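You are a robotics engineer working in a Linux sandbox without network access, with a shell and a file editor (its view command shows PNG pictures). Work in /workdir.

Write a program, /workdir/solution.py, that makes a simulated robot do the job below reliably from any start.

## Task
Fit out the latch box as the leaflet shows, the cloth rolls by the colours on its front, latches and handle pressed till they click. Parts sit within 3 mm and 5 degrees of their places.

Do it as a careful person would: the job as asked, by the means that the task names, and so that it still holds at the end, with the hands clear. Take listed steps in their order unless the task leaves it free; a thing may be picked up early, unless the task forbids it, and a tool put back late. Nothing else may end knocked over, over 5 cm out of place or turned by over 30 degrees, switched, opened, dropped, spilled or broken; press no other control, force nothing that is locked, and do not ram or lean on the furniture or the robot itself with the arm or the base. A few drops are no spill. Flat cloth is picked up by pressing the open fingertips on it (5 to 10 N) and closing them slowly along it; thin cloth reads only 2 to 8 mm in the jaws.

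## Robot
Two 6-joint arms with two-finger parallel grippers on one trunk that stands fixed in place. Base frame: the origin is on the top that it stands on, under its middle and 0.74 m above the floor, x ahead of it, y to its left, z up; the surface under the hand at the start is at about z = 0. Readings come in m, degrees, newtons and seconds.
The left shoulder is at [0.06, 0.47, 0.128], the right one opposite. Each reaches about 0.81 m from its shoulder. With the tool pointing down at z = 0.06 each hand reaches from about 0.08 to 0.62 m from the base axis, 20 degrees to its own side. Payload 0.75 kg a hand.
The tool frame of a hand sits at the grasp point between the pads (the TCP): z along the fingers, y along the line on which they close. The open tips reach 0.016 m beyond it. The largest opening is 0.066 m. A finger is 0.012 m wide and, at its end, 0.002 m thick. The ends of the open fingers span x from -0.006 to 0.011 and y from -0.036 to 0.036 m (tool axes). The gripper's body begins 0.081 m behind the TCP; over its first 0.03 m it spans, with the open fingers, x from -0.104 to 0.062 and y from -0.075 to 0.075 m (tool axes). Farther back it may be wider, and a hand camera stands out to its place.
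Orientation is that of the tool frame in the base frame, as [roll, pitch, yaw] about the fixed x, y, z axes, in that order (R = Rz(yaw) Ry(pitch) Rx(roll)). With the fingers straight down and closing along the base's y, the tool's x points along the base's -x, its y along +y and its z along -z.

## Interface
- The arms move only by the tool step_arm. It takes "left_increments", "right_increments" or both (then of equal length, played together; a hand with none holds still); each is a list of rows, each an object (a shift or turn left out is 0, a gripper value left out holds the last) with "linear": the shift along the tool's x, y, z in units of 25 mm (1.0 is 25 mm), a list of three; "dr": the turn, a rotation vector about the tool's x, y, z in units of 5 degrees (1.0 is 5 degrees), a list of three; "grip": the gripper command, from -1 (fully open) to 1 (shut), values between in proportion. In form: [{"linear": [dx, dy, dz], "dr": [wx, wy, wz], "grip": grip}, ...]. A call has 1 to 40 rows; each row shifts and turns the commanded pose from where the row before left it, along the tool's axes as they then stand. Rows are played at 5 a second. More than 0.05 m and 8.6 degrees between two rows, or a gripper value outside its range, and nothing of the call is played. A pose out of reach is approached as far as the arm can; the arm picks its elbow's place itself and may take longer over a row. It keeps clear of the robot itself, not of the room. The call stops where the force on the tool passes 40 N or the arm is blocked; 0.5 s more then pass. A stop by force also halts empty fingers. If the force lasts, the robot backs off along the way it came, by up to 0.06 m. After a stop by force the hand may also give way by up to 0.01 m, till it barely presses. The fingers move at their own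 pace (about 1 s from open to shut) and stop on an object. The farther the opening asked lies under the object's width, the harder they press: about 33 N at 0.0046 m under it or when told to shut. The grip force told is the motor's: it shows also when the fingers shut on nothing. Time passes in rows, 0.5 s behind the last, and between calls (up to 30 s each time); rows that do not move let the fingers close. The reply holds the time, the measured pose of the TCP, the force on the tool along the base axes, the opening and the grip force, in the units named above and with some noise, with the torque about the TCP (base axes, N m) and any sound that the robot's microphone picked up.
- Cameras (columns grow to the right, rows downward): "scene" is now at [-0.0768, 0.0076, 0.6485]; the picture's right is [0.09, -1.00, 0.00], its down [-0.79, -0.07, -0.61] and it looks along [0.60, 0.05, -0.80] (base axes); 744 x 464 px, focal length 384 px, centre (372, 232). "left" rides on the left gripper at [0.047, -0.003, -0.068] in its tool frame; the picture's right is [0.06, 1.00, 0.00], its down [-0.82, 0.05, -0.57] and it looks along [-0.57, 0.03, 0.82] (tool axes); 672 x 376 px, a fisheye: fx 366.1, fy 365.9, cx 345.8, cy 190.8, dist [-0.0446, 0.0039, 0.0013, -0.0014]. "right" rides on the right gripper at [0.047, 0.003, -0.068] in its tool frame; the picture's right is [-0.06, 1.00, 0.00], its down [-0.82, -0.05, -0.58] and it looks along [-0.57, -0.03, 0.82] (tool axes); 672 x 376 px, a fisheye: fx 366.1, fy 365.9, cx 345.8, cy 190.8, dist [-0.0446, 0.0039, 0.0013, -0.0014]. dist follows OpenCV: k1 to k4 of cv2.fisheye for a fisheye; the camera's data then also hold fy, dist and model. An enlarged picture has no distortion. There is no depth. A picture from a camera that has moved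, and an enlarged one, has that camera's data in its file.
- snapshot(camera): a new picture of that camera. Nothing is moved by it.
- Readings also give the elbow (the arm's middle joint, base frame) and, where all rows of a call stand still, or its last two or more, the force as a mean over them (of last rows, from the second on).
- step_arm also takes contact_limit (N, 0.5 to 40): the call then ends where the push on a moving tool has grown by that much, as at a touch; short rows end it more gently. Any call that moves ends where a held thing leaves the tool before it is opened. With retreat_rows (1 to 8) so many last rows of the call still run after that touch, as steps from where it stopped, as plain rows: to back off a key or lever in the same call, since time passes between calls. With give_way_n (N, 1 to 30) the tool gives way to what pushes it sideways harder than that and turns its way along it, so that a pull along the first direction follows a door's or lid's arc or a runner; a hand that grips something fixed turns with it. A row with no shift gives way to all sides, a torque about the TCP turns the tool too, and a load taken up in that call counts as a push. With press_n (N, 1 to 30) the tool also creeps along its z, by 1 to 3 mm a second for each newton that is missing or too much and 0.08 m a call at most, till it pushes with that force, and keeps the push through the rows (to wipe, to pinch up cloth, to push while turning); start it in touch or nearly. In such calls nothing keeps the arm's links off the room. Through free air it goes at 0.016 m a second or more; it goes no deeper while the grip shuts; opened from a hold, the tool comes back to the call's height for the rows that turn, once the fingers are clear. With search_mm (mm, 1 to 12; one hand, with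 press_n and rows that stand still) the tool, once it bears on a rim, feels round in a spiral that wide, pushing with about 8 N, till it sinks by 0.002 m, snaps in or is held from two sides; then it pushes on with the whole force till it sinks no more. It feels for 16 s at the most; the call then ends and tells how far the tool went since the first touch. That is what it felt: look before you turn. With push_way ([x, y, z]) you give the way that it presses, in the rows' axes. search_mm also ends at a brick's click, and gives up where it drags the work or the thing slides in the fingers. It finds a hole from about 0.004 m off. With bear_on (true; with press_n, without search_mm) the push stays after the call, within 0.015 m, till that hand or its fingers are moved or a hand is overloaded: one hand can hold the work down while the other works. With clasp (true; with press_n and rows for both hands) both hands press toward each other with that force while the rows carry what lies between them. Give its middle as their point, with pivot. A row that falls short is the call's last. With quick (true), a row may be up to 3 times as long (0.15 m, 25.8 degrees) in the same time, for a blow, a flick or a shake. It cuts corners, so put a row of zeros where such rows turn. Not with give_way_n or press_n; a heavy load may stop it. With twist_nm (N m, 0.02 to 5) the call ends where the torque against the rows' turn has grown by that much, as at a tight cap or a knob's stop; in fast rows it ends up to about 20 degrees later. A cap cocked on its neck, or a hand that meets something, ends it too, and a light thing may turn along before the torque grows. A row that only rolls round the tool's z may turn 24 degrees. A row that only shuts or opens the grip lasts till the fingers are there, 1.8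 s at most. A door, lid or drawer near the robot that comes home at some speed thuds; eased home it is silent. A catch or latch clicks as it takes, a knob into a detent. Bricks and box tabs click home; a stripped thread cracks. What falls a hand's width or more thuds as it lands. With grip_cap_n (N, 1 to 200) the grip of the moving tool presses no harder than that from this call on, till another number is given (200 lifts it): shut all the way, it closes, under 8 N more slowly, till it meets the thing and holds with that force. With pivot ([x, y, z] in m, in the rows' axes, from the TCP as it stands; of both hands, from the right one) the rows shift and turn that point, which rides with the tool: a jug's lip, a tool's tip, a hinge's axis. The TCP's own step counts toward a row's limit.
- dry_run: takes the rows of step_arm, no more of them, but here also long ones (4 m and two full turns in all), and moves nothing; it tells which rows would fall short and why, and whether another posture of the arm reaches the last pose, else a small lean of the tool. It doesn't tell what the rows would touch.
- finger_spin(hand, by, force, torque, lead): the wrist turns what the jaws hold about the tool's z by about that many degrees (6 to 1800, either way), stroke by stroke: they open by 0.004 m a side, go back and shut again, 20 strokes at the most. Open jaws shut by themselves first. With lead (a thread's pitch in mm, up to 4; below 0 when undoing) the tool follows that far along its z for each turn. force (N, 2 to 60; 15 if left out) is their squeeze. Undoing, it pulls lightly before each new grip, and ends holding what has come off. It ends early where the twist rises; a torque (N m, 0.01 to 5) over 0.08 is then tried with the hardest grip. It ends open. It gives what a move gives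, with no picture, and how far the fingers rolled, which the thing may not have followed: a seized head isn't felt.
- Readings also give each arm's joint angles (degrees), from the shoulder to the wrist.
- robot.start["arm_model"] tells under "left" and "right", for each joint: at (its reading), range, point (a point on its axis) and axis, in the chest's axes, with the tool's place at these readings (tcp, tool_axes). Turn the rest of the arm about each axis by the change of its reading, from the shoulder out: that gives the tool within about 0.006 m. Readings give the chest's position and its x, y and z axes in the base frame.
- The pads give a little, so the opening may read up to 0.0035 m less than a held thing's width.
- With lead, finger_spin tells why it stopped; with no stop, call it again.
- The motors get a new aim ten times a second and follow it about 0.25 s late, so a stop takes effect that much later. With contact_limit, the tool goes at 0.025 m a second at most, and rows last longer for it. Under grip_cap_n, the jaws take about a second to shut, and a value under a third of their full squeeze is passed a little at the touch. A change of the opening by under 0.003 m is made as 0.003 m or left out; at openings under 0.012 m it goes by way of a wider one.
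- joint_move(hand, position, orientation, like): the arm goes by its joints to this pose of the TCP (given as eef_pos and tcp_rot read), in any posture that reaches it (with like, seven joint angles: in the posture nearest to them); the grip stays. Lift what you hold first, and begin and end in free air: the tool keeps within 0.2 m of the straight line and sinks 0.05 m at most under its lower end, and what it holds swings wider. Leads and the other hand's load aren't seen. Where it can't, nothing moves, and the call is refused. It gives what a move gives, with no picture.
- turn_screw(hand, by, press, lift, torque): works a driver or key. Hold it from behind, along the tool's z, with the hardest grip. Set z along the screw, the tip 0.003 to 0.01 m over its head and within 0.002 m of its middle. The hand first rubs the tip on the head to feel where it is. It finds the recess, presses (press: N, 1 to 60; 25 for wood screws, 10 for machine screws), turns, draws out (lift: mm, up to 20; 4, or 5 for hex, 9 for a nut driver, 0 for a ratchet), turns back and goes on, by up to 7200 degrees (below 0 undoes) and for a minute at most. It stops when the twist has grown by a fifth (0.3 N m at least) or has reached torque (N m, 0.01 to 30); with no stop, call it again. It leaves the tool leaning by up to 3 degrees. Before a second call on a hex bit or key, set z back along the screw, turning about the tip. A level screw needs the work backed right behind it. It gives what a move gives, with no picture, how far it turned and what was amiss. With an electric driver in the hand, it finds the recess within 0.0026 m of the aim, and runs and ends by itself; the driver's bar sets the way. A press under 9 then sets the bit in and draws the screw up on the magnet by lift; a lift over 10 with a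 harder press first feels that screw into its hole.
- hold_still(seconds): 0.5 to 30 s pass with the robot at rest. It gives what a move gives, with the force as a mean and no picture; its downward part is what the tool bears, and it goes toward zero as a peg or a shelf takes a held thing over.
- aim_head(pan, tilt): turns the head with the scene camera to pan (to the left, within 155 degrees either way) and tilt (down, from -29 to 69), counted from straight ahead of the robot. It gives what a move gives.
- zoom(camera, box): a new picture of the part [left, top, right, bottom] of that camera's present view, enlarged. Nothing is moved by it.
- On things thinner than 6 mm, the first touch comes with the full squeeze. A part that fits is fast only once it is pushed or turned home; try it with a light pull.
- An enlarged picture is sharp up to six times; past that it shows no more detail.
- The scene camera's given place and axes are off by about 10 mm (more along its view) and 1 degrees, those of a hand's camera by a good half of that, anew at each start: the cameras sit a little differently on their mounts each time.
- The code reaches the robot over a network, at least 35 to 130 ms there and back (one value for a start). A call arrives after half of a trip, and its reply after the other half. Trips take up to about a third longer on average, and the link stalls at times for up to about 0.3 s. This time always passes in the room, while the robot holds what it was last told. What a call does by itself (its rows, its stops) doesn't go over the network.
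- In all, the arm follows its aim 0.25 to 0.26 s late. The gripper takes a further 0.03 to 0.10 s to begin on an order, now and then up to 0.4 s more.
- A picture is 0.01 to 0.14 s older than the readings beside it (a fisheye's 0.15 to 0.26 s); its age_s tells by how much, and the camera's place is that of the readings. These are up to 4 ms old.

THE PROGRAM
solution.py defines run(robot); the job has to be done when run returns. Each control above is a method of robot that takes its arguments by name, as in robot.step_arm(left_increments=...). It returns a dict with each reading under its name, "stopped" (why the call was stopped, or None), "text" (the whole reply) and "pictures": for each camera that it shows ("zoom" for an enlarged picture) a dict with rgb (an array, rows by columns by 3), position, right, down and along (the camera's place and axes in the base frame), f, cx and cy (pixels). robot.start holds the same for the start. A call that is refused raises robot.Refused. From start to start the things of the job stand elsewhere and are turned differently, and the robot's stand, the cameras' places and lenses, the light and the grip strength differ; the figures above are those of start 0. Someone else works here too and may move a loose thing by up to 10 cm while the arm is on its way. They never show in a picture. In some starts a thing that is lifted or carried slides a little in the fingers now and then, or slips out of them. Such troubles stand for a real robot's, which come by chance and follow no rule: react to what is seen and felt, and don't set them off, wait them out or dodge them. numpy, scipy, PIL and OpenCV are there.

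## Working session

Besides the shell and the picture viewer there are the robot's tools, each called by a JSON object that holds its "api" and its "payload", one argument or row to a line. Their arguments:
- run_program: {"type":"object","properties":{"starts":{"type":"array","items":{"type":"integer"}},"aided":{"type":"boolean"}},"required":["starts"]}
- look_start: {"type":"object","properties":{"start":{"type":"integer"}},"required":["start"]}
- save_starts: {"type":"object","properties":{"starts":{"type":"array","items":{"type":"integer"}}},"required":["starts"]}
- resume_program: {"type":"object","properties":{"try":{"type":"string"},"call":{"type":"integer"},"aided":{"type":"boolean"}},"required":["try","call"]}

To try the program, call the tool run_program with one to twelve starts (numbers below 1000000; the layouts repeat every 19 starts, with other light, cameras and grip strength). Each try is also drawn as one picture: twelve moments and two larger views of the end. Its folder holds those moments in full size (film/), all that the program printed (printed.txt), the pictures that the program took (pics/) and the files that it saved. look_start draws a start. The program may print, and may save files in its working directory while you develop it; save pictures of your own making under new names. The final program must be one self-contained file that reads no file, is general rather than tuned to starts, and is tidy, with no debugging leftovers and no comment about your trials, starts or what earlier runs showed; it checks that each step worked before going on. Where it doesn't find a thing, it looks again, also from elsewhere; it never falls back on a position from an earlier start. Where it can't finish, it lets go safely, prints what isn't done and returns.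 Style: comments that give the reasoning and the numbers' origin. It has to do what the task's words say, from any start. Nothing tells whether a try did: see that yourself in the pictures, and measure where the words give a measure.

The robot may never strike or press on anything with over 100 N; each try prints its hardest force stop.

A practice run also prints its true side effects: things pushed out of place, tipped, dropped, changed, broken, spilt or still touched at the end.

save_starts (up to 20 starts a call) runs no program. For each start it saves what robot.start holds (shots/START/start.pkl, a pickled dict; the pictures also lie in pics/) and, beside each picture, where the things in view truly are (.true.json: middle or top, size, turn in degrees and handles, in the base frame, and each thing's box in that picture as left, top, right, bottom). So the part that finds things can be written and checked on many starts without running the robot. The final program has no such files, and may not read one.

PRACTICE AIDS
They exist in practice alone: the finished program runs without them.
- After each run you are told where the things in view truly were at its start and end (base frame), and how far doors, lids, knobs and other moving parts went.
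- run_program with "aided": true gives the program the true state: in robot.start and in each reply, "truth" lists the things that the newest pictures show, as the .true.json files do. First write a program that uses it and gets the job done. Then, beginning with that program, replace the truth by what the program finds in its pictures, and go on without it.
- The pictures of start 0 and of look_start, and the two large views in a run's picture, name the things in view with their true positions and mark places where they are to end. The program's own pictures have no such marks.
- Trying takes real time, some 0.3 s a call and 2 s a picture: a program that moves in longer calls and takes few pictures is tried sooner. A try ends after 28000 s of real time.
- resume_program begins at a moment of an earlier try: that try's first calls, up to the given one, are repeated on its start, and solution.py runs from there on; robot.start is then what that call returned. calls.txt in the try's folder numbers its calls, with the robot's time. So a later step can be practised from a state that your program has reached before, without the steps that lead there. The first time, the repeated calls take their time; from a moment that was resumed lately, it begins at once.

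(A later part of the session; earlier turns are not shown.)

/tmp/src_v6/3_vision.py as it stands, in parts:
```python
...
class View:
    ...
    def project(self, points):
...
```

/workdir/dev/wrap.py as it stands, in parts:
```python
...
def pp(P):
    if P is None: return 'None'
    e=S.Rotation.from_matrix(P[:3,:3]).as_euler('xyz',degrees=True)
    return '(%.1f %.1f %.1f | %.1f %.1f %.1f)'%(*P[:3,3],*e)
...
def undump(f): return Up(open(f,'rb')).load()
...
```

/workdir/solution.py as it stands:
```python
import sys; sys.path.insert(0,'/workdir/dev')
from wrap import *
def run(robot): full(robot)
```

```bash
cd /workdir && cat src/7_job.py
```

```text
# -------------------------------------------------------------------------------------- the job

class Job:
    # Where each hand looks at the kit before it works: x, y towards its side, z, heading inwards.
    LOOKOUTS = [(60, 240, 235, 90), (-40, 130, 215, 45), (-30, 310, 200, 15), (110, 330, 190, 60), (0, 200, 230, 70)]
    # Where it looks for parts that the scene camera does not show.
    SEARCHES = [(x, y, 190, heading) for y in (400, 260, 110) for x, heading in ((-40, 0), (100, 20), (60, 100))]
    TOLERANCE = (2.5, 4.0)  # the task's 3 mm and 5 degrees, less the error of a measurement
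    PATIENCE = 12           # moves and setbacks in a row that fill no place

    def __init__(self, robot):
        self.link = Link(robot)
        self.arms = [Arm(self.link, name) for name in ("right", "left")]
        self.scene = Scene(self.link, self.arms)
        self.planner = Planner(self.scene)
        self.wary = True  # till the kit has been looked over anew, any doubt is a reason to do that

    # ---- getting about and looking

    def prepare(self):
        for arm in self.arms:
            # The fingers' edges need a light background, which other spots may offer.
            for shift in ((0, 0, 0), (45, 0, 0), (-30, 0, 30), (0, 0, 50)):
                arm.go_to_park(shift)
                if arm.find_mount():
                    break
            else:
                raise Stuck(f"the {arm.name} hand's camera does not show its fingers")
        self.scene.find_kit()
        self.scene.take_stock()
        for arm in self.arms[::-1]:
            self.calibrate(arm)
            self.park(arm)

    @staticmethod
    def lookout(arm, x, y, z, heading):
        side = np.sign(arm.shoulder[1])
        return at(x, side * y, z, yaw=-side * heading) @ DOWN

    def calibrate(self, arm):
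        """Learns the arm's errors from high up, where some centimetres of them do no harm."""
        good = 0
        for pose in (self.lookout(arm, *lookout) for lookout in self.LOOKOUTS):
            if good < 4 and arm.effort(pose) < np.inf:
                arm.follow(arm.sweep(arm.pose, pose))
                good += self.scene.look(arm, self.scene.pictures(arm))
        if good < 3:
            raise Stuck(f"the {arm.name} hand's camera does not recognise the kit")

    def travel(self, arm, goal):
        for other in self.arms:
            if other is not arm:
                self.park(other)
        arm.follow(self.planner.route(arm, goal))

    def park(self, arm):
        if not arm.is_parked():
            arm.follow(self.planner.route(arm, arm.base @ arm.parked()))

    def search(self, kind):
        """Looks for the lost parts of a kind with the hands' cameras."""
        for arm, lookout in itertools.product(self.arms, self.SEARCHES):
            lost = [part for part in self.scene.loose() if part.kind is kind and part.sureness < CERTAIN]
            pose = self.lookout(arm, *lookout)
            if lost and arm.effort(pose) < 5:
                self.travel(arm, pose)
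                views = self.scene.pictures(arm)
                self.scene.look(arm, views)
                self.scene.survey(views, lost)

    def recover(self, kind):
        """Takes the hands away and finds the loose parts anew, at least those of one kind."""
        views = []
        for arm in self.arms:
            if arm.load:
                self.put_aside(arm)
            if not arm.is_parked():
                views = self.scene.pictures(arm)
                if not self.scene.look(arm, views):
                    views = []
                self.park(arm)
        self.scene.survey([self.scene.close_up(tile) for tile in Scene.TILES] + views, self.scene.loose())
        self.search(kind)
        self.wary = False

    def around(self, part, pose, margin):
        """Points that frame a close-up of a part at a pose."""
        points = carry(pose, part.shape.skin)
        return np.r_[points - margin, points + margin]

    def see_resting(self, arm, part, margin=None, least=0.5):
        """Finds the part where it should stand; with a margin round it, in the scene camera too."""
        views = self.scene.pictures(arm, margin and self.around(part, part.pose, margin))
        self.scene.sight(arm, views, part, [part.resting(0.6, 0.5), part.resting(2, 2), part.resting(5, 6)])
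        part.sureness = min(part.agreement, 1)
        if part.paint == DARK:  # shadows can pass for such a part's outline, but not for its paint
            self.scene.judge(part, views[:1], [self.scene.paint_map(views[0])])
        if part.sureness < least:
            if part.sureness < 0.4:
                part.misses.append(part.pose)
            raise Setback(f"the {part.kind.name} is not seen where it was")

    def see_held(self, arm, guided=False):
        """Finds the part in the fingers: where it was, or where a slide explains the pictures better."""
        part = arm.load
        if not arm.holds():
            raise Setback(f"the {part.kind.name} has slipped out of the fingers")
        part.pose = arm.pose @ arm.grip
        views = self.scene.pictures(arm, self.around(part, part.pose, 30))
        # Between the pads it can slide two ways and turn about the line on which they close,
        # though not far once it is down in its guides.
        doubts = [part.doubt_about(arm.pose @ PAD, (shift, 0.35, shift), (lean, spin, lean))
                  for shift, spin, lean in ((0.6, 0.6, 0.5), (3, 4, 1), (8, 15, 1))]
        self.scene.sight(arm, views, part, doubts[:2] if guided else doubts)
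        if part.agreement < 0.45:
            raise Setback(f"the {part.kind.name} is not seen in the fingers")
        arm.grip = inverse(arm.pose) @ part.pose

    def show_face(self, arm, pose):
        """Turns a held plate to the scene camera near a pose: edge-on, a turn in its own plane hardly shows."""
        pivot = at(*pose[:3, 3])
        sight = unit(pose[:2, 3] - self.scene.whole.pose[:2, 3])
        turned = [pivot @ at(yaw=yaw) @ inverse(pivot) @ pose for yaw in range(-60, 61, 15)]
        best = min(turned, key=lambda pose: arm.effort(pose @ inverse(arm.grip)) - 8 * abs(pose[:2, 1] @ sight))
        self.travel(arm, best @ inverse(arm.grip))
        self.see_held(arm)

    # ---- handling a part

    def grasp(self, part, transfer):
        hold, arm, part.pose = transfer.hold, transfer.hold.arm, transfer.source
        arm.set_opening(hold.opening)
        self.travel(arm, part.pose @ hold.pose @ at(z=-APPROACH))
        self.see_resting(arm, part, 70, least=0.7 if self.wary else 0.6)
        if self.scene.changed and self.wary:
            raise Setback("a part near the hand has been moved")
        arm.settle(part.pose @ hold.pose @ at(z=-22), PAD[:3, 3], 1.2)
        try:
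            arm.glide(part.pose @ hold.pose)
            self.see_resting(arm, part)
            arm.settle(part.pose @ hold.pose, PAD[:3, 3], 0.8)
            arm.set_opening(0)
            arm.load, arm.width, arm.grip = part, hold.width, inverse(arm.pose) @ part.pose
            arm.grip[1, 3] = inverse(hold.pose)[1, 3]  # the fingers centre it
            if not arm.holds():
                raise Setback(f"the fingers missed the {part.kind.name}")
        except Setback:
            self.let_go(arm, hold.opening)
            raise

    def let_go(self, arm, opening):
        arm.load = None
        arm.set_opening(opening)
        arm.glide(arm.pose @ at(z=-APPROACH))

    def put(self, arm, target):
        """Sets the held part down at the target, sighting it over its guides first."""
        part, kind, depth = arm.load, arm.load.kind, arm.load.kind.guide_depth(target)

        def over(height):
            return at(z=height) @ target @ inverse(arm.grip)

        def way_to(height):
            return target[:3, 3] + [0, 0, height] - (arm.pose @ arm.grip)[:3, 3]

        def height():
            return -way_to(0)[2]

        if np.greater(apart(arm.pose @ arm.grip, target), (5, 8)).any():
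            if kind is SHORT and kind.on_box(target):
                self.show_face(arm, at(z=depth + 28) @ target)
            self.travel(arm, over(depth + 14))
            self.see_held(arm)
            skin = carry(over(0), arm.gripper(arm.opening + 4).skin)
            if arm.effort(over(0)) == np.inf or clearance(skin, self.scene.obstacles(but=part)) < -0.5:
                raise Setback(f"the {kind.name} has slid too far in the fingers")
            if depth:
                arm.settle(over(depth + 5), arm.grip[:3, 3], 1.5 * kind.play)
                self.see_held(arm)
                arm.settle(over(depth + 3), arm.grip[:3, 3], 0.6 * kind.play)
        stalls = 0
        while height() > 5.5:
            if depth and height() > depth - 4:
                # The first 8 mm of the guides are the hard part, and get the finest kind of move.
                level = depth - 8
                arm.nudge(arm.grip[:3, 3], way_to(level), free=False)
            else:
                level = max(height() - 18, 3)
                arm.glide(over(level), step=4, free=False)
            if height() > level + 2.5:
                stalls += 1
                if stalls > 3:
                    raise Setback(f"the {kind.name} does not go in")
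                self.see_held(arm)
                arm.feel(arm.grip[:3, 3], way_to(max(height() - 6, level)), radius=0.5 + 0.5 * stalls)
        if depth and not kind.snaps:
            # Just over the floor of its place it is free to be centred.
            self.see_held(arm, guided=True)
            arm.settle(over(3), arm.grip[:3, 3], 0.7)
        arm.nudge(arm.grip[:3, 3], way_to(0), free=False, force=2)
        self.see_held(arm, guided=depth > 0)
        # A part that snaps only has to be well down in its holes: pressing will do the rest.
        if depth and np.greater(kind.apart(part.pose, target), 6 if kind.snaps else self.TOLERANCE).any():
            raise Setback(f"the {kind.name} does not sit right")

    def persist(self, arm, target, tries=3):
        """Puts the held part at the target, drawing it back out and trying again if need be."""
        for left in range(tries)[::-1]:
            try:
                return self.put(arm, target)
            except Setback as setback:
                if not arm.holds():
                    raise
                sunk = target[2, 3] + arm.load.kind.rise(target) - (arm.pose @ arm.grip)[2, 3]
                if sunk > 0:
                    arm.glide(at(z=sunk) @ arm.pose, step=4, free=False)
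                if not left:
                    raise
                print(f"Trying again: {setback}.")

    def release(self, arm, target):
        """Lets go of the part at the target, and sees that it stays there."""
        part = arm.load
        self.let_go(arm, min(arm.width + 10, OPEN))
        part.askew = False
        if not (part.kind.snaps and part.kind.on_box(target)):
            part.pose = slid(target, part.pose)  # it has settled on the floor of its place
        self.see_resting(arm, part, 30)

    def put_aside(self, arm):
        """Frees a hand whose part has fallen or will not go where it should."""
        if arm.holds():
            haven = self.planner.aside(arm)
            self.persist(arm, haven)
            self.release(arm, haven)
        else:
            arm.load.pose, arm.load = None, None

    def press(self, arm):
        """Pushes the held part home, harder each time till it clicks."""
        clicks, angles = self.link.clicks, arm.angles
        try:
            for force in (12, 16, 19, 22, 25, 28):  # push fits take up to 24 N
                if self.link.clicks == clicks:
                    arm.drive([angles] * 2, free=False, force=force)
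        except Setback as stop:
            print(f"While pressing: {stop}.")
        arm.drive([arm.angles] * 2, free=False)

    # ---- the leaflet's steps

    def sits(self, place, part):
        if part.sureness < LIKELY:
            return False
        off = part.kind.apart(part.pose, self.scene.box.pose @ place.pose)
        # The catch of a part that has clicked sets its place more finely than the cameras can tell.
        return part.clicked and off[0] < 5 if part.kind.snaps else np.less(off, self.TOLERANCE).all()

    def parts_for(self, place):
        return [part for part in self.scene.loose()
                if (part.kind, part.paint) == (place.kind, place.paint) and part.pose is not None]

    def tick_off(self, places):
        """Notes each of these places in which its part is seen to sit, and gives whether there is one."""
        for place in places:
            place.part = next((part for part in self.parts_for(place) if self.sits(place, part)), None)
            if place.part:
                place.part.fitted, self.wary = True, True
        return any(place.part for place in places)

    def advance(self, places):
        """Brings one part to, or nearer to, the first of these places for which there is a way."""
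        for place in places:
            target, chosen, best = self.scene.target(place), None, NO_WAY
            # The nearest part is taken, unless its way is hard and another's is clearly easier.
            for part in sorted(self.parts_for(place), key=lambda part: apart(part.pose, target)[0]):
                if best.cost > 2 * Planner.RELAY and not part.clicked:
                    if part.sureness < CERTAIN and self.wary:
                        raise Setback(f"the {part.kind.name} has not been seen clearly")
                    if (transfer := self.planner.plan(part, target)).cost < best.cost - 3:
                        chosen, best = part, transfer
            if chosen:
                return self.move(chosen, best, home=chosen.kind.apart(best.target, target)[0] < 5)
        # What no hand can take may be a shadow or a reflection, so it is doubted at the next look.
        for part in self.parts_for(places[0]):
            part.misses.append(part.pose)
        raise Setback(f"no part for {places[0].name} is found or within reach")

    def move(self, part, transfer, home):
        arm, kind = transfer.hold.arm, part.kind
        regrip = np.less(apart(transfer.source, transfer.target), (5, 8)).all()
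        self.grasp(part, transfer)
        if not regrip:
            arm.glide(at(z=kind.rise(part.pose)) @ arm.pose)
        clicks = self.link.clicks
        self.persist(arm, transfer.target)
        # A leaning or stretched arm pushes badly; then the part is taken again with a better hold.
        if kind.snaps and home and self.link.clicks == clicks and (regrip or arm.effort(arm.pose) < 1.8):
            self.press(arm)
        part.clicked = kind.snaps and self.link.clicks > clicks
        part.pose = arm.pose @ arm.grip
        self.release(arm, transfer.target)

    def inspect(self, kinds):
        """Looks at the fitted parts of these kinds with the hands away, and opens each emptied place."""
        for arm in self.arms:
            self.park(arm)
        places = [place for step in self.scene.steps for place in step if place.kind in kinds]
        view = self.scene.close_up(grid((-60, 60), (-165, 165), (10, 165)))
        paint_map = self.scene.paint_map(view)
        for place in places:
            # Each was measured closely as it was let go; one far view only tells that it is still there.
            part, pose = place.part, place.part.pose
            self.scene.measure(part, [view], [paint_map], 1.5, 2)
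            if part.sureness < 0.35 or part.kind.apart(part.pose, pose)[0] > 5:
                part.fitted, place.part = False, None
        if not all(place.part for place in places):
            raise Setback("a part that was fitted is no longer seen in its place")

    def work(self):
        upset, attempts, fewest_open = False, 0, np.inf
        while attempts <= self.PATIENCE:
            steps = self.scene.open_places()
            places, still_open = next(filter(None, steps), None), sum(map(len, steps))
            attempts, fewest_open = 0 if still_open < fewest_open else attempts + 1, min(still_open, fewest_open)
            try:
                if upset and places:
                    self.recover(places[0].kind)
                upset = False
                if not places:
                    return self.inspect([LID, LATCH, HANDLE])
                if self.tick_off(places):
                    continue
                if places[0].kind is LID and self.wary:
                    self.inspect([ROLL])
                self.advance(places)
            except Setback as setback:
                print(f"Setback: {setback}.")
                upset = True
        raise Stuck("too many tries have failed")

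    def withdraw(self):
        """Puts down what a hand still holds, as well as that goes, and takes the hands away."""
        for arm in self.arms:
            with suppress(Setback, Stuck):
                if arm.load:
                    self.put_aside(arm)
            with suppress(Setback):
                if arm.load:
                    self.let_go(arm, min(arm.width + 10, OPEN))
                if self.scene.parts:
                    self.park(arm)


def run(robot):
    job = Job(robot)
    try:
        job.prepare()
        job.work()
    except (Setback, Stuck) as trouble:
        print(f"Giving up: {trouble}.")
        job.withdraw()
    missing = [place.name for step in job.scene.open_places() for place in step]
    print(f"Not done: {', '.join(missing)}." if missing else "The box is fitted out.")
```

```bash
cd /workdir && ls runs | tail -14 && ls runs/026_start275343 | grep -v "^f[0-9]" | head -60 && cat dev/wrap.py
```

```text
025_start654174
025_start778820
026_start1481
026_start153658
026_start275343
026_start39626
026_start509609
026_start602711
026_start615974
026_start696027
026_start800248
026_start832888
026_start85488
026_start862892
calls.txt
film
film.png
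log.txt
pics
printed.txt
rec.pkl
setback0208.pkl
setback1313.pkl
setback1643.pkl
setback1823.pkl
setback2001.pkl
setback2177.pkl
setback2356.pkl
setback2533.pkl
setback2710.pkl
setback2887.pkl
setback3065.pkl
setback3246.pkl
setback3425.pkl
setback3506.pkl
setback3591.pkl
setback3778.pkl
setback3788.pkl
sights
solution.py
survey007.pkl
survey153.pkl
survey155.pkl
survey157.pkl
survey159.pkl
survey161.pkl
survey163.pkl
survey165.pkl
survey167.pkl
survey190.pkl
survey192.pkl
survey194.pkl
"""development wrapper: logs and overlays"""
import os,sys,time,pickle,traceback,warnings; warnings.simplefilter("ignore")
os.environ['OPENBLAS_NUM_THREADS']='1'
import numpy as np, cv2, glob, types
cv2.setNumThreads(1)
np.set_printoptions(precision=2,suppress=True,linewidth=200)
def load():
    src=''.join(open(f).read() for f in sorted(glob.glob('/workdir/src/[0-9]_*.py')))
    m=types.ModuleType('sol'); sys.modules['sol']=m; m.__src__=src
    fn='/tmp/sol_%d.py'%os.getpid(); open(fn,'w').write(src)
    exec(compile(src,fn,'exec'),m.__dict__); return m
S=load(); LOG=None; N=[0]; STATE={'clock':0,'save':True,'truth':None}
def log(*a):
    global LOG
    if LOG is None: LOG=open('log.txt','w')
    print('%6.1f %5.1f'%(STATE['clock'],time.process_time()),*a,file=LOG,flush=True)
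def pp(P):
    if P is None: return 'None'
    e=S.Rotation.from_matrix(P[:3,:3]).as_euler('xyz',degrees=True)
    return '(%.1f %.1f %.1f | %.1f %.1f %.1f)'%(*P[:3,3],*e)
def tw(x): return '[%.2f %.2f %.2f | %.2f %.2f %.2f]'%(*x[:3],*np.degrees(x[3:]))
def overlay(fit,k=1.5):
    ims=[]
    for v in fit.views:
        im=cv2.resize(np.clip(v.image[...,::-1],0,255).astype(np.uint8),None,fx=k,fy=k,interpolation=cv2.INTER_CUBIC)
        for view,body,P,D,w in fit.marks:
            if view is not v: continue
            c=(0,0,255) if isinstance(body,S.Part) else (0,255,0) if body.doubt is None else (255,80,0)
            for u in (v.project(S.carry(body.pose,P))+.5)*k-.5: cv2.circle(im,(int(round(u[0]*4)),int(round(u[1]*4))),4,c,-1,cv2.LINE_AA,2)
        ims.append(im)
    w=max(i.shape[1] for i in ims)
    return np.vstack([np.pad(i,((0,0),(0,w-i.shape[1]),(0,0))) for i in ims])
def name(b):
    for k in (S.LONG,S.SHORT,S.ROLL,S.LID,S.LATCH,S.HANDLE):
        if b.shape is k.shape: return k.name.split()[-1 if k is S.ROLL else 0]
    return b.kind.name if isinstance(b,S.Part) else 'board' if b.shape is S.BOARD else 'box' if b.shape is S.BOX else 'hand' if len(b.shape.planes) else 'cam' if not len(b.shape.edges) else 'fing'
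def things(r):
    T=r.get('truth')
    return T.get('things') if isinstance(T,dict) else T
def truth(sc,views,p):
    T=getattr(views[-1],'truth',None) or getattr(views[0],'truth',None)
    if not T: return ''
    for t in T:
        if 'latch box' in t.get('name',''): STATE['boxtrue']=np.array(t['centre'])*1000
    key=p.kind.name.split()[-1] if p.kind in (S.ROLL,S.LID,S.HANDLE) else p.kind.name
    T=[t for t in T if key in t.get('name','') and 'box' not in t['name'] and 'centre' in t]
    if not T: return ''
    if 'origin' not in STATE: return ''
    mid=S.carry(p.pose,p.shape.corners.reshape(-1,3).max(0)*[0,0,.5])+STATE['origin']
    t=min(T,key=lambda t:np.linalg.norm(np.array(t['centre'])*1000-mid))
    return 'ERR %s'%(mid-np.array(t['centre'])*1000).round(1)
def patch():
    c0=S.Link.call
    def call(self,control,**a):
        r=c0(self,control,**a); STATE['truth']=things(r); return r
    S.Link.call=call
    p0=S.Planner.plan
    def plan(self,part,target):
        t=time.process_time(); T=p0(self,part,target)
        log('=====',part.kind.name,pp(part.pose),'->',pp(target),'%.1fs'%(time.process_time()-t),T.hold and (T.hold.arm.name,'cost %.1f'%T.cost,'via',pp(T.target),'tilt %.0f %.0f'%(S.tilt(T.source@T.hold.pose),S.tilt(T.target@T.hold.pose)),'bend %.0f %.0f'%tuple(np.degrees(T.hold.arm.angles_for(P@T.hold.pose)[2]) for P in (T.source,T.target))))
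        return T
    S.Planner.plan=plan
    def pr(*a): log('PRINT',*a); dump('setback%04d'%STATE['clock'],STATE['job']); print('%.0f'%STATE['clock'],str(a[0])[:90])
    S.print=pr
    f0=S.Fit.__init__
    def report(fit,caller,before,t,tag=''):
        bodies=fit.bodies; N[0]+=1
        log(f'fit {N[0]:03d} {caller}{tag} {time.process_time()-t:.1f}s',' '.join(f'{name(b)}'+(f' {b.seen}/{b.match:.2f}' if b.seen else '')+(tw(S.twist(p,b.pose)) if b.doubt is not None else '') for b,p in zip(bodies,before) if b.doubt is not None or b.seen and (name(b)=='board' or b.match<0.6)))
        if STATE['save']: cv2.imwrite(f'f{N[0]:03d}.jpg',overlay(fit),[1,80])
    def init(self,views,bodies):
        before=[b.pose for b in bodies]; t=time.process_time(); f0(self,views,bodies)
        caller=sys._getframe(1).f_code.co_name
        if caller=='best_fit': STATE['fits'].append(self); return
        if caller=='measure' and not STATE.get('all'): return
        if caller=='sight': log('     slid?',f'{bodies[0].seen}/{bodies[0].match:.2f}',tw(S.twist(before[0],bodies[0].pose))); return
        report(self,caller,before,t)
    S.Fit.__init__=init
    b0=S.best_fit
    def best_fit(views,bodies,*a,**k):
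        STATE['fits']=[]; before=[b.pose for b in bodies]; t=time.process_time(); w=b0(views,bodies,*a,**k)
        report(STATE['fits'][w],sys._getframe(1).f_code.co_name,before,t,' W%d '%w+'/'.join('%.2f'%f.match for f in STATE['fits'])); return w
    S.best_fit=best_fit
    m0=S.Link.move
    def move(self,control,**a):
        r=m0(self,control,**a); STATE['clock']=r['clock']; STATE['n']=STATE.get('n',0)+1
        known=('clock','left_','right_','chest','head pan','truth','The joints allow','From here')
        extra=[l for l in r['text'].split('\n') if l.strip() and not l.startswith(known) and 'joints allow' not in l]
        if extra or r['stopped']: log('   <<',control,r['stopped'],extra)
        return r
    S.Link.move=move
    v0=S.View.__init__
    def vinit(self,pic):
        v0(self,pic); self.pic=pic; self.truth=STATE['truth']
    S.View.__init__=vinit
    a0=S.Arm.drive
    r0=S.Arm.rows_to; REC=STATE.setdefault('rec',[])
    def rows_to(self,commands):
        STATE['cmds']=np.array([self.unchain(c) for c in commands]); return r0(self,commands)
    S.Arm.rows_to=rows_to
    def drive(self,path,*a,**k):
        start=self.angles; c0=self.unchain(self.command); t0=STATE['clock']; fv=self.friction.values.copy()
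        try: return a0(self,path,*a,**k)
        finally:
            REC.append(dict(arm=self.name,start=start,c0=c0,path=np.array(path),cmds=STATE['cmds'],end=self.angles,load=self.load.kind.name if self.load else None,args=(a,k),t0=t0,t1=STATE['clock'],fv=fv,lev=self.levers(self.angles),by=sys._getframe(2).f_code.co_name+'/'+sys._getframe(3).f_code.co_name,F=self.link.readings[self.name+'_force'],M=self.link.readings[self.name+'_moment'],J=self.motion(self.angles)))
            pass
            rd=self.link.readings; G=self.pose_of(path[-1]); f=sys._getframe(1); names=[]
            while f and len(names)<3:
                if f.f_code.co_name!='follow': names.append(f.f_code.co_name)
                f=f.f_back
            log('  '+'/'.join(names[::-1]),f'{self.name[0]} n={len(path)} to',pp(G),'off',tw(S.twist(G,self.pose)),'F',np.array(rd[self.name+'_force']).round(),'op %.1f'%self.opening,('load '+pp(self.pose@self.grip)) if self.load else '')
    S.Arm.drive=drive
    l0=S.Scene.look
    def look(self,arm,views,parts=()):
        r=l0(self,arm,views,parts)
        if not r or self.changed: log('     look',r,'CHANGED'*bool(self.changed))
        return r
    S.Scene.look=look
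    g0=S.Scene.sight
    def sight(self,arm,views,part,doubts):
        os.makedirs('sights',exist_ok=True); dump('sights/%03d'%(N[0]+1),self,arm,views,part,doubts,dict(origin=STATE.get('origin'),by=sys._getframe(1).f_code.co_name+'/'+sys._getframe(2).f_code.co_name,clock=STATE['clock']))
        g0(self,arm,views,part,doubts)
        log('     sight',part.kind.name,pp(part.pose),'%.2f'%part.agreement,truth(self,views,part))
    S.Scene.sight=sight
    s0=S.Scene.survey
    def survey(self,views,*a,**k):
        if STATE.setdefault('surveys',0)<12: STATE['surveys']+=1; dump('survey%03d'%(N[0]+1),STATE['job'],views,*a)
        t=time.process_time(); s0(self,views,*a,**k); log('survey %.1fs'%(time.process_time()-t))
        for p in a[0]:
            log('    ',p.kind.name,p.paint,pp(p.pose),p.seen,'%.2f %.2f'%(p.match,p.sureness))
        f=types.SimpleNamespace(views=views,bodies=[p for p in self.parts if p.pose is not None]); S.Fit.sample(f); N[0]+=1
        log('survey picture',N[0]); cv2.imwrite(f'f{N[0]:03d}.jpg',overlay(f,1),[1,88])
    S.Scene.survey=survey

def _kind(n): return next(k for k in (S.LONG,S.SHORT,S.ROLL,S.LID,S.LATCH,S.HANDLE) if k.name==n)
S.Kind.__reduce__=lambda k:(_kind,(k.name,))
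S.Link.__getstate__=lambda l:dict(robot=None,clicks=0,readings={k:v for k,v in l.readings.items() if k!='pictures'})
def _vstate(v):
    d=dict(v.__dict__); d['_edge_maps']={}; d['image']=cv2.imencode('.jpg',np.clip(v.image,0,255).round().astype(np.uint8),[cv2.IMWRITE_JPEG_QUALITY,98,cv2.IMWRITE_JPEG_SAMPLING_FACTOR,cv2.IMWRITE_JPEG_SAMPLING_FACTOR_444])[1]; d.pop('pic',None); return d
def _vset(v,d): v.__dict__.update(d); v.image=(v.image if v.image.ndim==3 else cv2.imdecode(v.image,1)).astype(np.float32)
S.View.__getstate__=_vstate; S.View.__setstate__=_vset
SHARED={'BOX':S.BOX,'BOARD':S.BOARD,**{k.name:k.shape for k in (S.LONG,S.SHORT,S.ROLL,S.LID,S.LATCH,S.HANDLE)}}
class Pk(pickle.Pickler):
    def persistent_id(self,o):
        if isinstance(o,S.Shape): return next((k for k,v in SHARED.items() if v is o),None)
class Up(pickle.Unpickler):
    def persistent_load(self,k): return SHARED[k]
def dump(tag,*things): Pk(open(f'{tag}.pkl','wb')).dump(things)
def undump(f): return Up(open(f,'rb')).load()
def full(robot,steps=None):
    patch(); j0=S.Job.__init__
    def jinit(self,robot):
        j0(self,robot); STATE['job']=self
        if steps: self.scene.steps=[self.scene.steps[k] for k in steps]
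    S.Job.__init__=jinit
    T=things(robot.start)
    if T:
        t=[t for t in T if 'long' in t['name']]
        if t: STATE['origin']=np.array([241,round((t[0]['centre'][1]*1000+311)/50)*50-6,0])
    try: S.run(robot)
    except Exception: log(traceback.format_exc()); print(traceback.format_exc()[-160:])
    pickle.dump(STATE['rec'],open('rec.pkl','wb'))
```

```bash
cd /workdir && W=200 tools/lg.sh 026_start275343 1150 1700 "=====|PRINT|survey|latch" | head -60; ls runs/026_start275343/pics | head -5; ls runs/026_start275343/pics | wc -l; cat tools/lg.sh
```

```text
1153.2 ===== lid (124.9 33.1 10.0 | 0.0 0.0 -1.4) -> (-0.4 1.1 74.0 | 0.0 0.0 0.1) 0.6s ('left', 'cost 0.4', 'via', '(-0.4 1.1 74.0 | 0.0 0.0 -179.9)', 'tilt 12 12', 'bend 62 66')
1163.7 fit 139 look W0 0.75/0.76 1.2s cam[-0.35 0.07 -0.14 | 0.01 -0.25 0.03] box 1056/0.88 board 690/0.81 latch 9/0.33 lid 1133/0.58[-0.18 0.12 0.00 | 0.00 0.00 -0.01]
1200.9 ===== latch (-20.2 -400.0 11.4 | 0.0 0.0 -0.3) -> (-1.0 144.2 70.5 | 0.0 0.0 0.1) 13.2s None
1200.9 ===== latch (59.8 -400.0 11.4 | 0.0 0.0 -0.4) -> (-1.0 144.2 70.5 | 0.0 0.0 0.1) 25.6s ('right', 'cost 18.1', 'via', '(-145.0 -178.0 8.0 | -90.0 0.0 0.0)', 'tilt 55 35', 'bend 128 86')
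1247.5 fit 146 look W0 0.77/0.76 0.9s cam[0.81 0.30 0.87 | -0.13 0.10 0.08] box 252/0.46 board 1972/0.80 latch 112/0.79[0.01 -0.07 0.00 | 0.00 0.00 -0.06] lid 115/0.62[0.01 0.01 0.00 | 0.00 -0.00 0.00
1247.5 sight latch (60.0 -400.1 11.4 | 0 0 -0.1) 0.79 
1254.2 fit 147 look W0 0.73/0.73 0.9s cam[0.12 -0.17 0.01 | -0.08 0.10 -0.03] box 132/0.74 board 682/0.76 handle 47/0.49 latch 86/0.72[0.12 -0.12 0.00 | 0.00 -0.00 0.03] lid 101/0.53[0.00 0.01 0.00 | 
1254.2 sight latch (60.1 -400.2 11.4 | 0 0 -0.0) 0.72 
1273.0 fit 148 look W0 0.92/0.92 0.5s cam[0.22 -0.22 0.00 | -0.09 -0.04 0.01] box 6/0.17 board 258/0.93 latch 180/0.93[0.34 -0.57 -0.38 | 0.51 -0.04 0.02] lid[0.00 0.00 0.00 | 0.00 0.00 0.00]
1273.0 sight latch (-146.5 -178.2 21.9 | -89.3 -0.4 -0.3) 0.93 
1277.5 fit 149 look W0 0.89/0.91 0.5s cam[0.12 -0.04 0.02 | -0.02 -0.02 -0.07] box 7/1.00 board 220/0.92 latch 179/0.86[0.13 -0.11 -0.36 | 0.17 -0.07 -0.03] lid[0.00 0.00 0.00 | 0.00 0.00 0.00]
1277.5 sight latch (-146.1 -177.5 7.6 | -90.1 0.0 0.0) 0.86 
1281.5 fit 150 look W0 0.84/0.85 0.6s cam[-0.32 -0.27 0.08 | -0.01 0.08 0.03] box 44/1.00 board 277/0.84 latch 186/0.81[-0.30 0.27 0.00 | -0.00 -0.00 0.14] lid 17/0.88[0.02 -0.04 0.00 | 0.00 -0.00 0.0
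1281.5 sight latch (-146.4 -177.3 8.0 | -90.0 0.0 0.2) 0.81 
1281.5 ===== latch (-146.4 -177.3 8.0 | -90.0 0.0 0.2) -> (-1.0 144.2 70.5 | 0.0 0.0 0.1) 10.3s ('left', 'cost 6.4', 'via', '(-1.0 144.2 70.5 | 0.0 0.0 0.1)', 'tilt 35 55', 'bend 65 131')
1313.8 fit 151 look W1 0.60/0.62/0.62 1.5s cam[1.65 0.64 0.43 | -0.13 0.25 -0.25] box 54/0.95 board 538/0.77 latch 164/0.01[0.01 0.06 0.00 | 0.00 0.00 -0.01] lid 34/0.97[0.05 0.02 0.00 | 0.00 -0.00 0.
1313.8 sight latch (-146.4 -177.2 8.0 | 90.0 0 -179.8) 0.01 
1313.8 PRINT Setback: the latch is not seen where it was.
1313.8 fit 152 look W1 0.35/0.59/0.59 1.0s cam[0.26 -0.50 0.60 | -0.09 0.09 0.02] box 42/0.90 board 286/0.73 latch 89/0.00
1328.6 survey 11.1s
1328.6 latch 7 (-20.2 -399.9 11.4 | 0.0 0.0 -0.4) 62 0.84 0.84
1328.6 latch 7 None 39 0.62 0.00
1328.6 survey picture 153
1343.6 survey 4.7s
1343.6 latch 7 None 27 0.22 0.00
1343.6 survey picture 155
1352.0 survey 4.4s
1352.0 latch 7 None 21 0.43 0.00
1352.0 survey picture 157
1362.0 survey 6.4s
1362.0 latch 7 None 40 0.20 0.00
1362.0 survey picture 159
1375.9 survey 3.8s
1375.9 latch 7 None 48 0.25 0.00
1375.9 survey picture 161
1383.5 survey 4.3s
1383.5 latch 7 None 37 0.27 0.00
1383.5 survey picture 163
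1393.7 survey 3.0s
1393.7 latch 7 None 45 0.13 0.00
1393.7 survey picture 165
1403.6 survey 3.9s
1403.6 latch 7 (-98.8 -366.5 29.5 | 112.2 -34.0 -11.1) 34 0.74 0.74
1403.6 survey picture 167
1403.6 ===== latch (-98.8 -366.5 29.5 | 112.2 -34.0 -11.1) -> (-1.1 144.2 70.5 | 0.0 0.0 0.1) 1.4s None
1403.6 ===== latch (-20.2 -399.9 11.4 | 0.0 0.0 -0.4) -> (-1.1 144.2 70.5 | 0.0 0.0 0.1) 13.6s None
1403.6 ===== latch (-98.8 -366.5 29.5 | 112.2 -34.0 -11.1) -> (-0.6 -142.0 70.5 | 0.0 0.0 0.1) 1.6s None
1403.6 ===== latch (-20.2 -399.9 11.4 | 0.0 0.0 -0.4) -> (-0.6 -142.0 70.5 | 0.0 0.0 0.1) 6.6s ('right', 'cost 6.0', 'via', '(60.0 -400.0 11.4 | 0.0 0.0 0.0)', 'tilt 0 0', 'bend 139 125')
1437.7 fit 168 look W0 0.85/0.85 0.6s cam[-0.02 0.01 0.16 | -0.14 0.01 0.11] board 1686/0.87 latch 73/0.18 latch 102/0.98[-0.11 -0.00 0.00 | 0.00 0.00 -0.09] lid[0.00 0.00 0.00 | 0.00 0.00 0.00]
1437.7 sight latch (-20.1 -400.0 11.4 | 0 0 -0.1) 0.98 
1442.2 fit 169 look W0 0.83/0.84 0.3s cam[-0.07 -0.13 0.06 | -0.12 0.02 0.06] board 530/0.82 latch 78/0.90[0.05 -0.05 0.00 | -0.00 -0.00 -0.01] lid[0.00 0.00 0.00 | 0.00 0.00 0.00]
1442.2 sight latch (-20.1 -400.1 11.4 | 0 0 -0.1) 0.90 
1452.2 fit 170 look W0 0.87/0.88 0.6s cam[0.38 -0.12 0.08 | 0.01 -0.07 -0.08] board 991/0.88 latch 144/0.75[0.16 -0.47 0.10 | -0.41 -0.15 -0.13] lid[0.00 0.00 0.00 | 0.00 0.00 0.00]
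1452.2 sight latch (59.7 -401.3 42.1 | -1.2 -0.3 -0.1) 0.88 
1456.2 fit 171 look W0 0.86/0.86 0.5s cam[-0.19 -0.01 -0.11 | -0.05 0.06 0.04] board 950/0.85 latch 144/0.85[-0.14 -0.14 -0.15 | -0.19 0.06 0.03] lid[0.00 0.00 0.00 | 0.00 0.00 0.00]
1456.2 sight latch (59.2 -399.9 31.1 | 0 0.3 -0.1) 0.85 
1464.6 fit 172 look W0 0.82/0.82 0.4s cam[0.16 -0.03 0.14 | -0.04 0.07 0.07] board 959/0.80 latch 124/0.85[0.14 -0.14 0.10 | -0.11 0.14 0.17] lid[0.00 0.00 0.00 | 0.00 0.00 0.00]
1464.6 sight latch (61.5 -400.6 11.4 | -0.6 0.9 -0.0) 0.85 
1468.6 fit 173 look W0 0.87/0.86 0.5s cam[0.10 -0.32 0.08 | -0.03 0.01 -0.03] board 1041/0.85 latch 117/0.97[-0.04 0.73 0.00 | 0.00 0.00 0.00] lid[0.00 0.00 0.00 | 0.00 0.00 0.00]
1468.6 sight latch (61.4 -399.9 11.4 | 0 0 -0.0) 0.97 
000_left.json
000_left.png
000_right.json
000_right.png
000_scene.json
1170
#!/bin/bash
# short view of a log: run [from-clock] [to-clock] [pattern]
awk -v a=${2:-0} -v b=${3:-99999} '$1+0>=a && $1+0<=b && $1 ~ /^[0-9.]+$/' runs/$1/log.txt | grep -E "${4:-.}" | sed -E 's/^ *([0-9.]+) +[0-9.]+ +/\1 /; s/box\[0.00 0.00 0.00 \| 0.00 0.00 0.00\] //; s/(box [0-9]+\/[0-9.]+)\[[^]]*\]/\1/; s/-0\.0 /0 /g; s/ op [0-9.]+//' | cut -c1-${W:-200}
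```

View /workdir/runs/026_start275343/film.png

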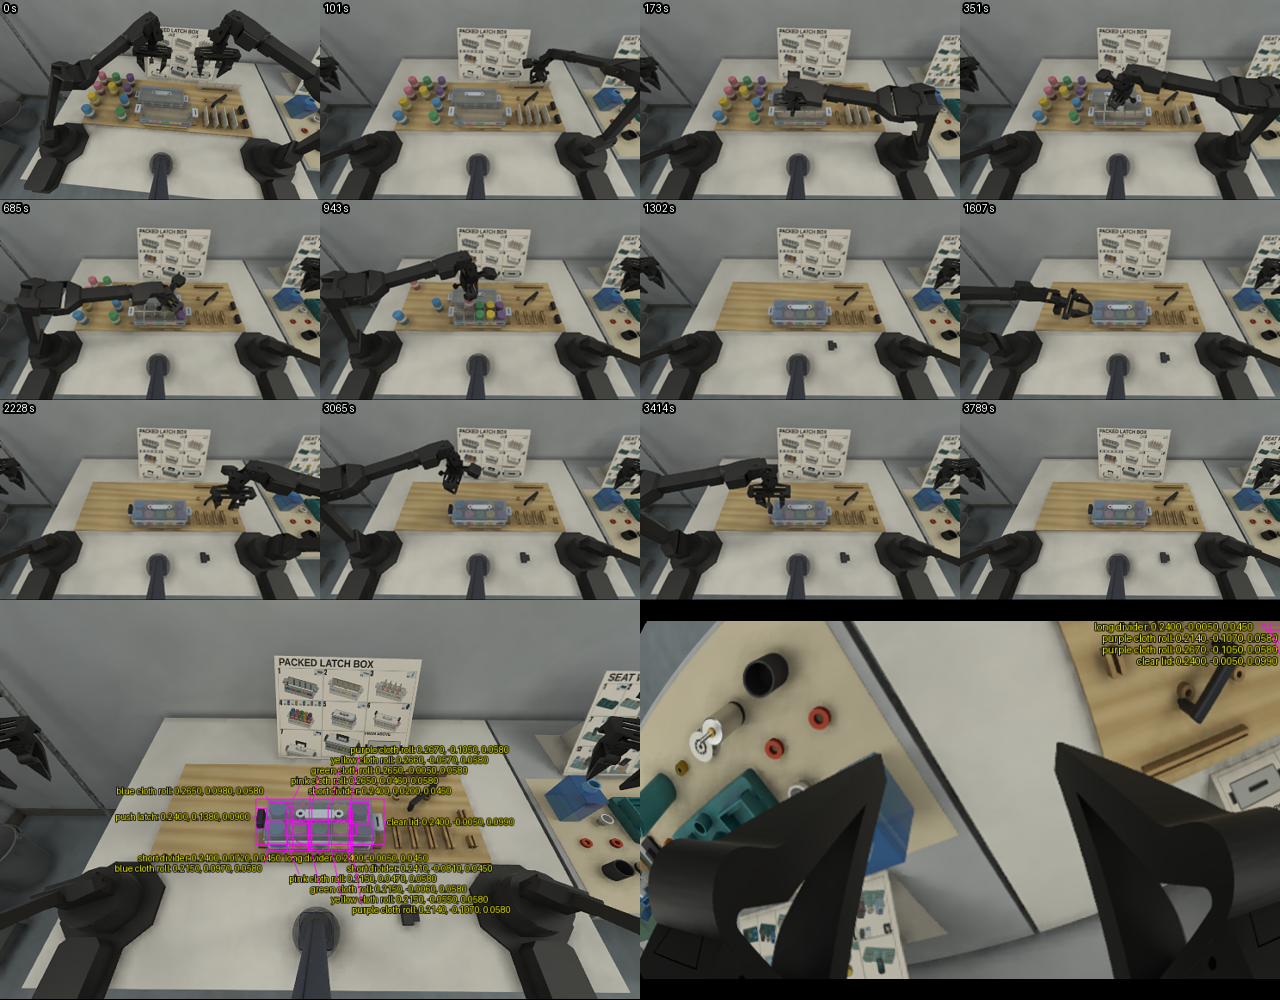

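```bash
cd /workdir && cp -r src /tmp/src_v7 && cat /tmp/t3.py | head -50; cat tools/build.py; python - <<'E'
import sys; sys.path.insert(0,'/workdir/dev')
from wrap import *
job,=undump('/workdir/runs/026_start275343/setback1313.pkl')
sc=job.scene
v=sc.whole
cv2.imwrite('/tmp/whole.png',cv2.resize(v.image[...,::-1].astype(np.uint8),None,fx=1.5,fy=1.5))
for p in [(-260,0,0),(-260,-300,0),(-205,-215,0),(-290,0,0)]: print(p,v.project(np.array(p,float)),v.size)
print(pp(job.arms[0].footing),pp(job.arms[1].footing))
E
```

```text
import sys; sys.path.insert(0,'/workdir/dev')
from wrap import *
def fix(job):
    for arm in job.arms:
        x,y,_=arm.shoulder
        arm.denied=S.join([S.cuboid(x - 108, x + 108, y - 108, y + 108, -20, 80), S.cylinder(x, y, 86, 0, 165),S.cylinder(*arm.MAST, 78, 0, 700), S.cylinder(-15, 0, 42, 0, 115),S.cylinder(0, 0, 57, -20, 48)])
def show(T): return T.hold and (T.hold.arm.name,'w',T.hold.width,'cost %.1f'%T.cost,'via',pp(T.target),'tilt %.0f %.0f'%(S.tilt(T.source@T.hold.pose),S.tilt(T.target@T.hold.pose)),'leeway %.1f'%T.hold.arm.leeway(T.source@T.hold.pose,T.hold.arm.gripper(T.hold.opening).skin))
if __name__=='__main__':
  for f in ['023_start68/setback1274','023_start72/setback1321','023_start74/setback1347','023_start75/setback1542','025_start778820/setback1264']:
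    job,=undump('runs/'+f+'.pkl'); fix(job)
    for a in job.arms: a.stops=[]
    sc=job.scene; place=[p for st in sc.open_places() for p in st][0]
    for part in job.parts_for(place):
        t=time.process_time(); T=job.planner.plan(part,sc.target(place)); print(f,place.name,show(T),'%.1fs'%(time.process_time()-t))
import glob,ast,re
parts=[open(f).read().strip('\n') for f in sorted(glob.glob('/workdir/src/[0-9]_*.py'))]
src='\n\n\n'.join(parts)+'\n'
open('/workdir/solution.py','w').write(src)
tree=ast.parse(src)
L=src.split('\n'); print(len(L),'lines; over 100:',sum(len(l)>100 for l in L),'over 110:',sum(len(l)>110 for l in L),'max',max(map(len,L)))
names=re.findall(r'[A-Za-z_]\w*',src)
defs=set()
for n in ast.walk(tree):
    if isinstance(n,(ast.FunctionDef,ast.ClassDef)): defs.add(n.name)
    if isinstance(n,ast.Name) and isinstance(n.ctx,ast.Store): defs.add(n.id)
    if isinstance(n,ast.alias): defs.add(n.asname or n.name)
    if isinstance(n,ast.arg): defs.add(n.arg)
print('used once:',[d for d in sorted(defs) if names.count(d)==1])
(-260, 0, 0) [370.52 400.24] [744 464]
(-260, -300, 0) [530.84 401.49] [744 464]
(-205, -215, 0) [479.67 369.43] [744 464]
(-290, 0, 0) [370.38 419.01] [744 464]
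(-241.3 5.4 0.5 | 0.1 0.2 0.4) (-229.0 5.6 1.0 | -0.2 -0.2 0.4)
```

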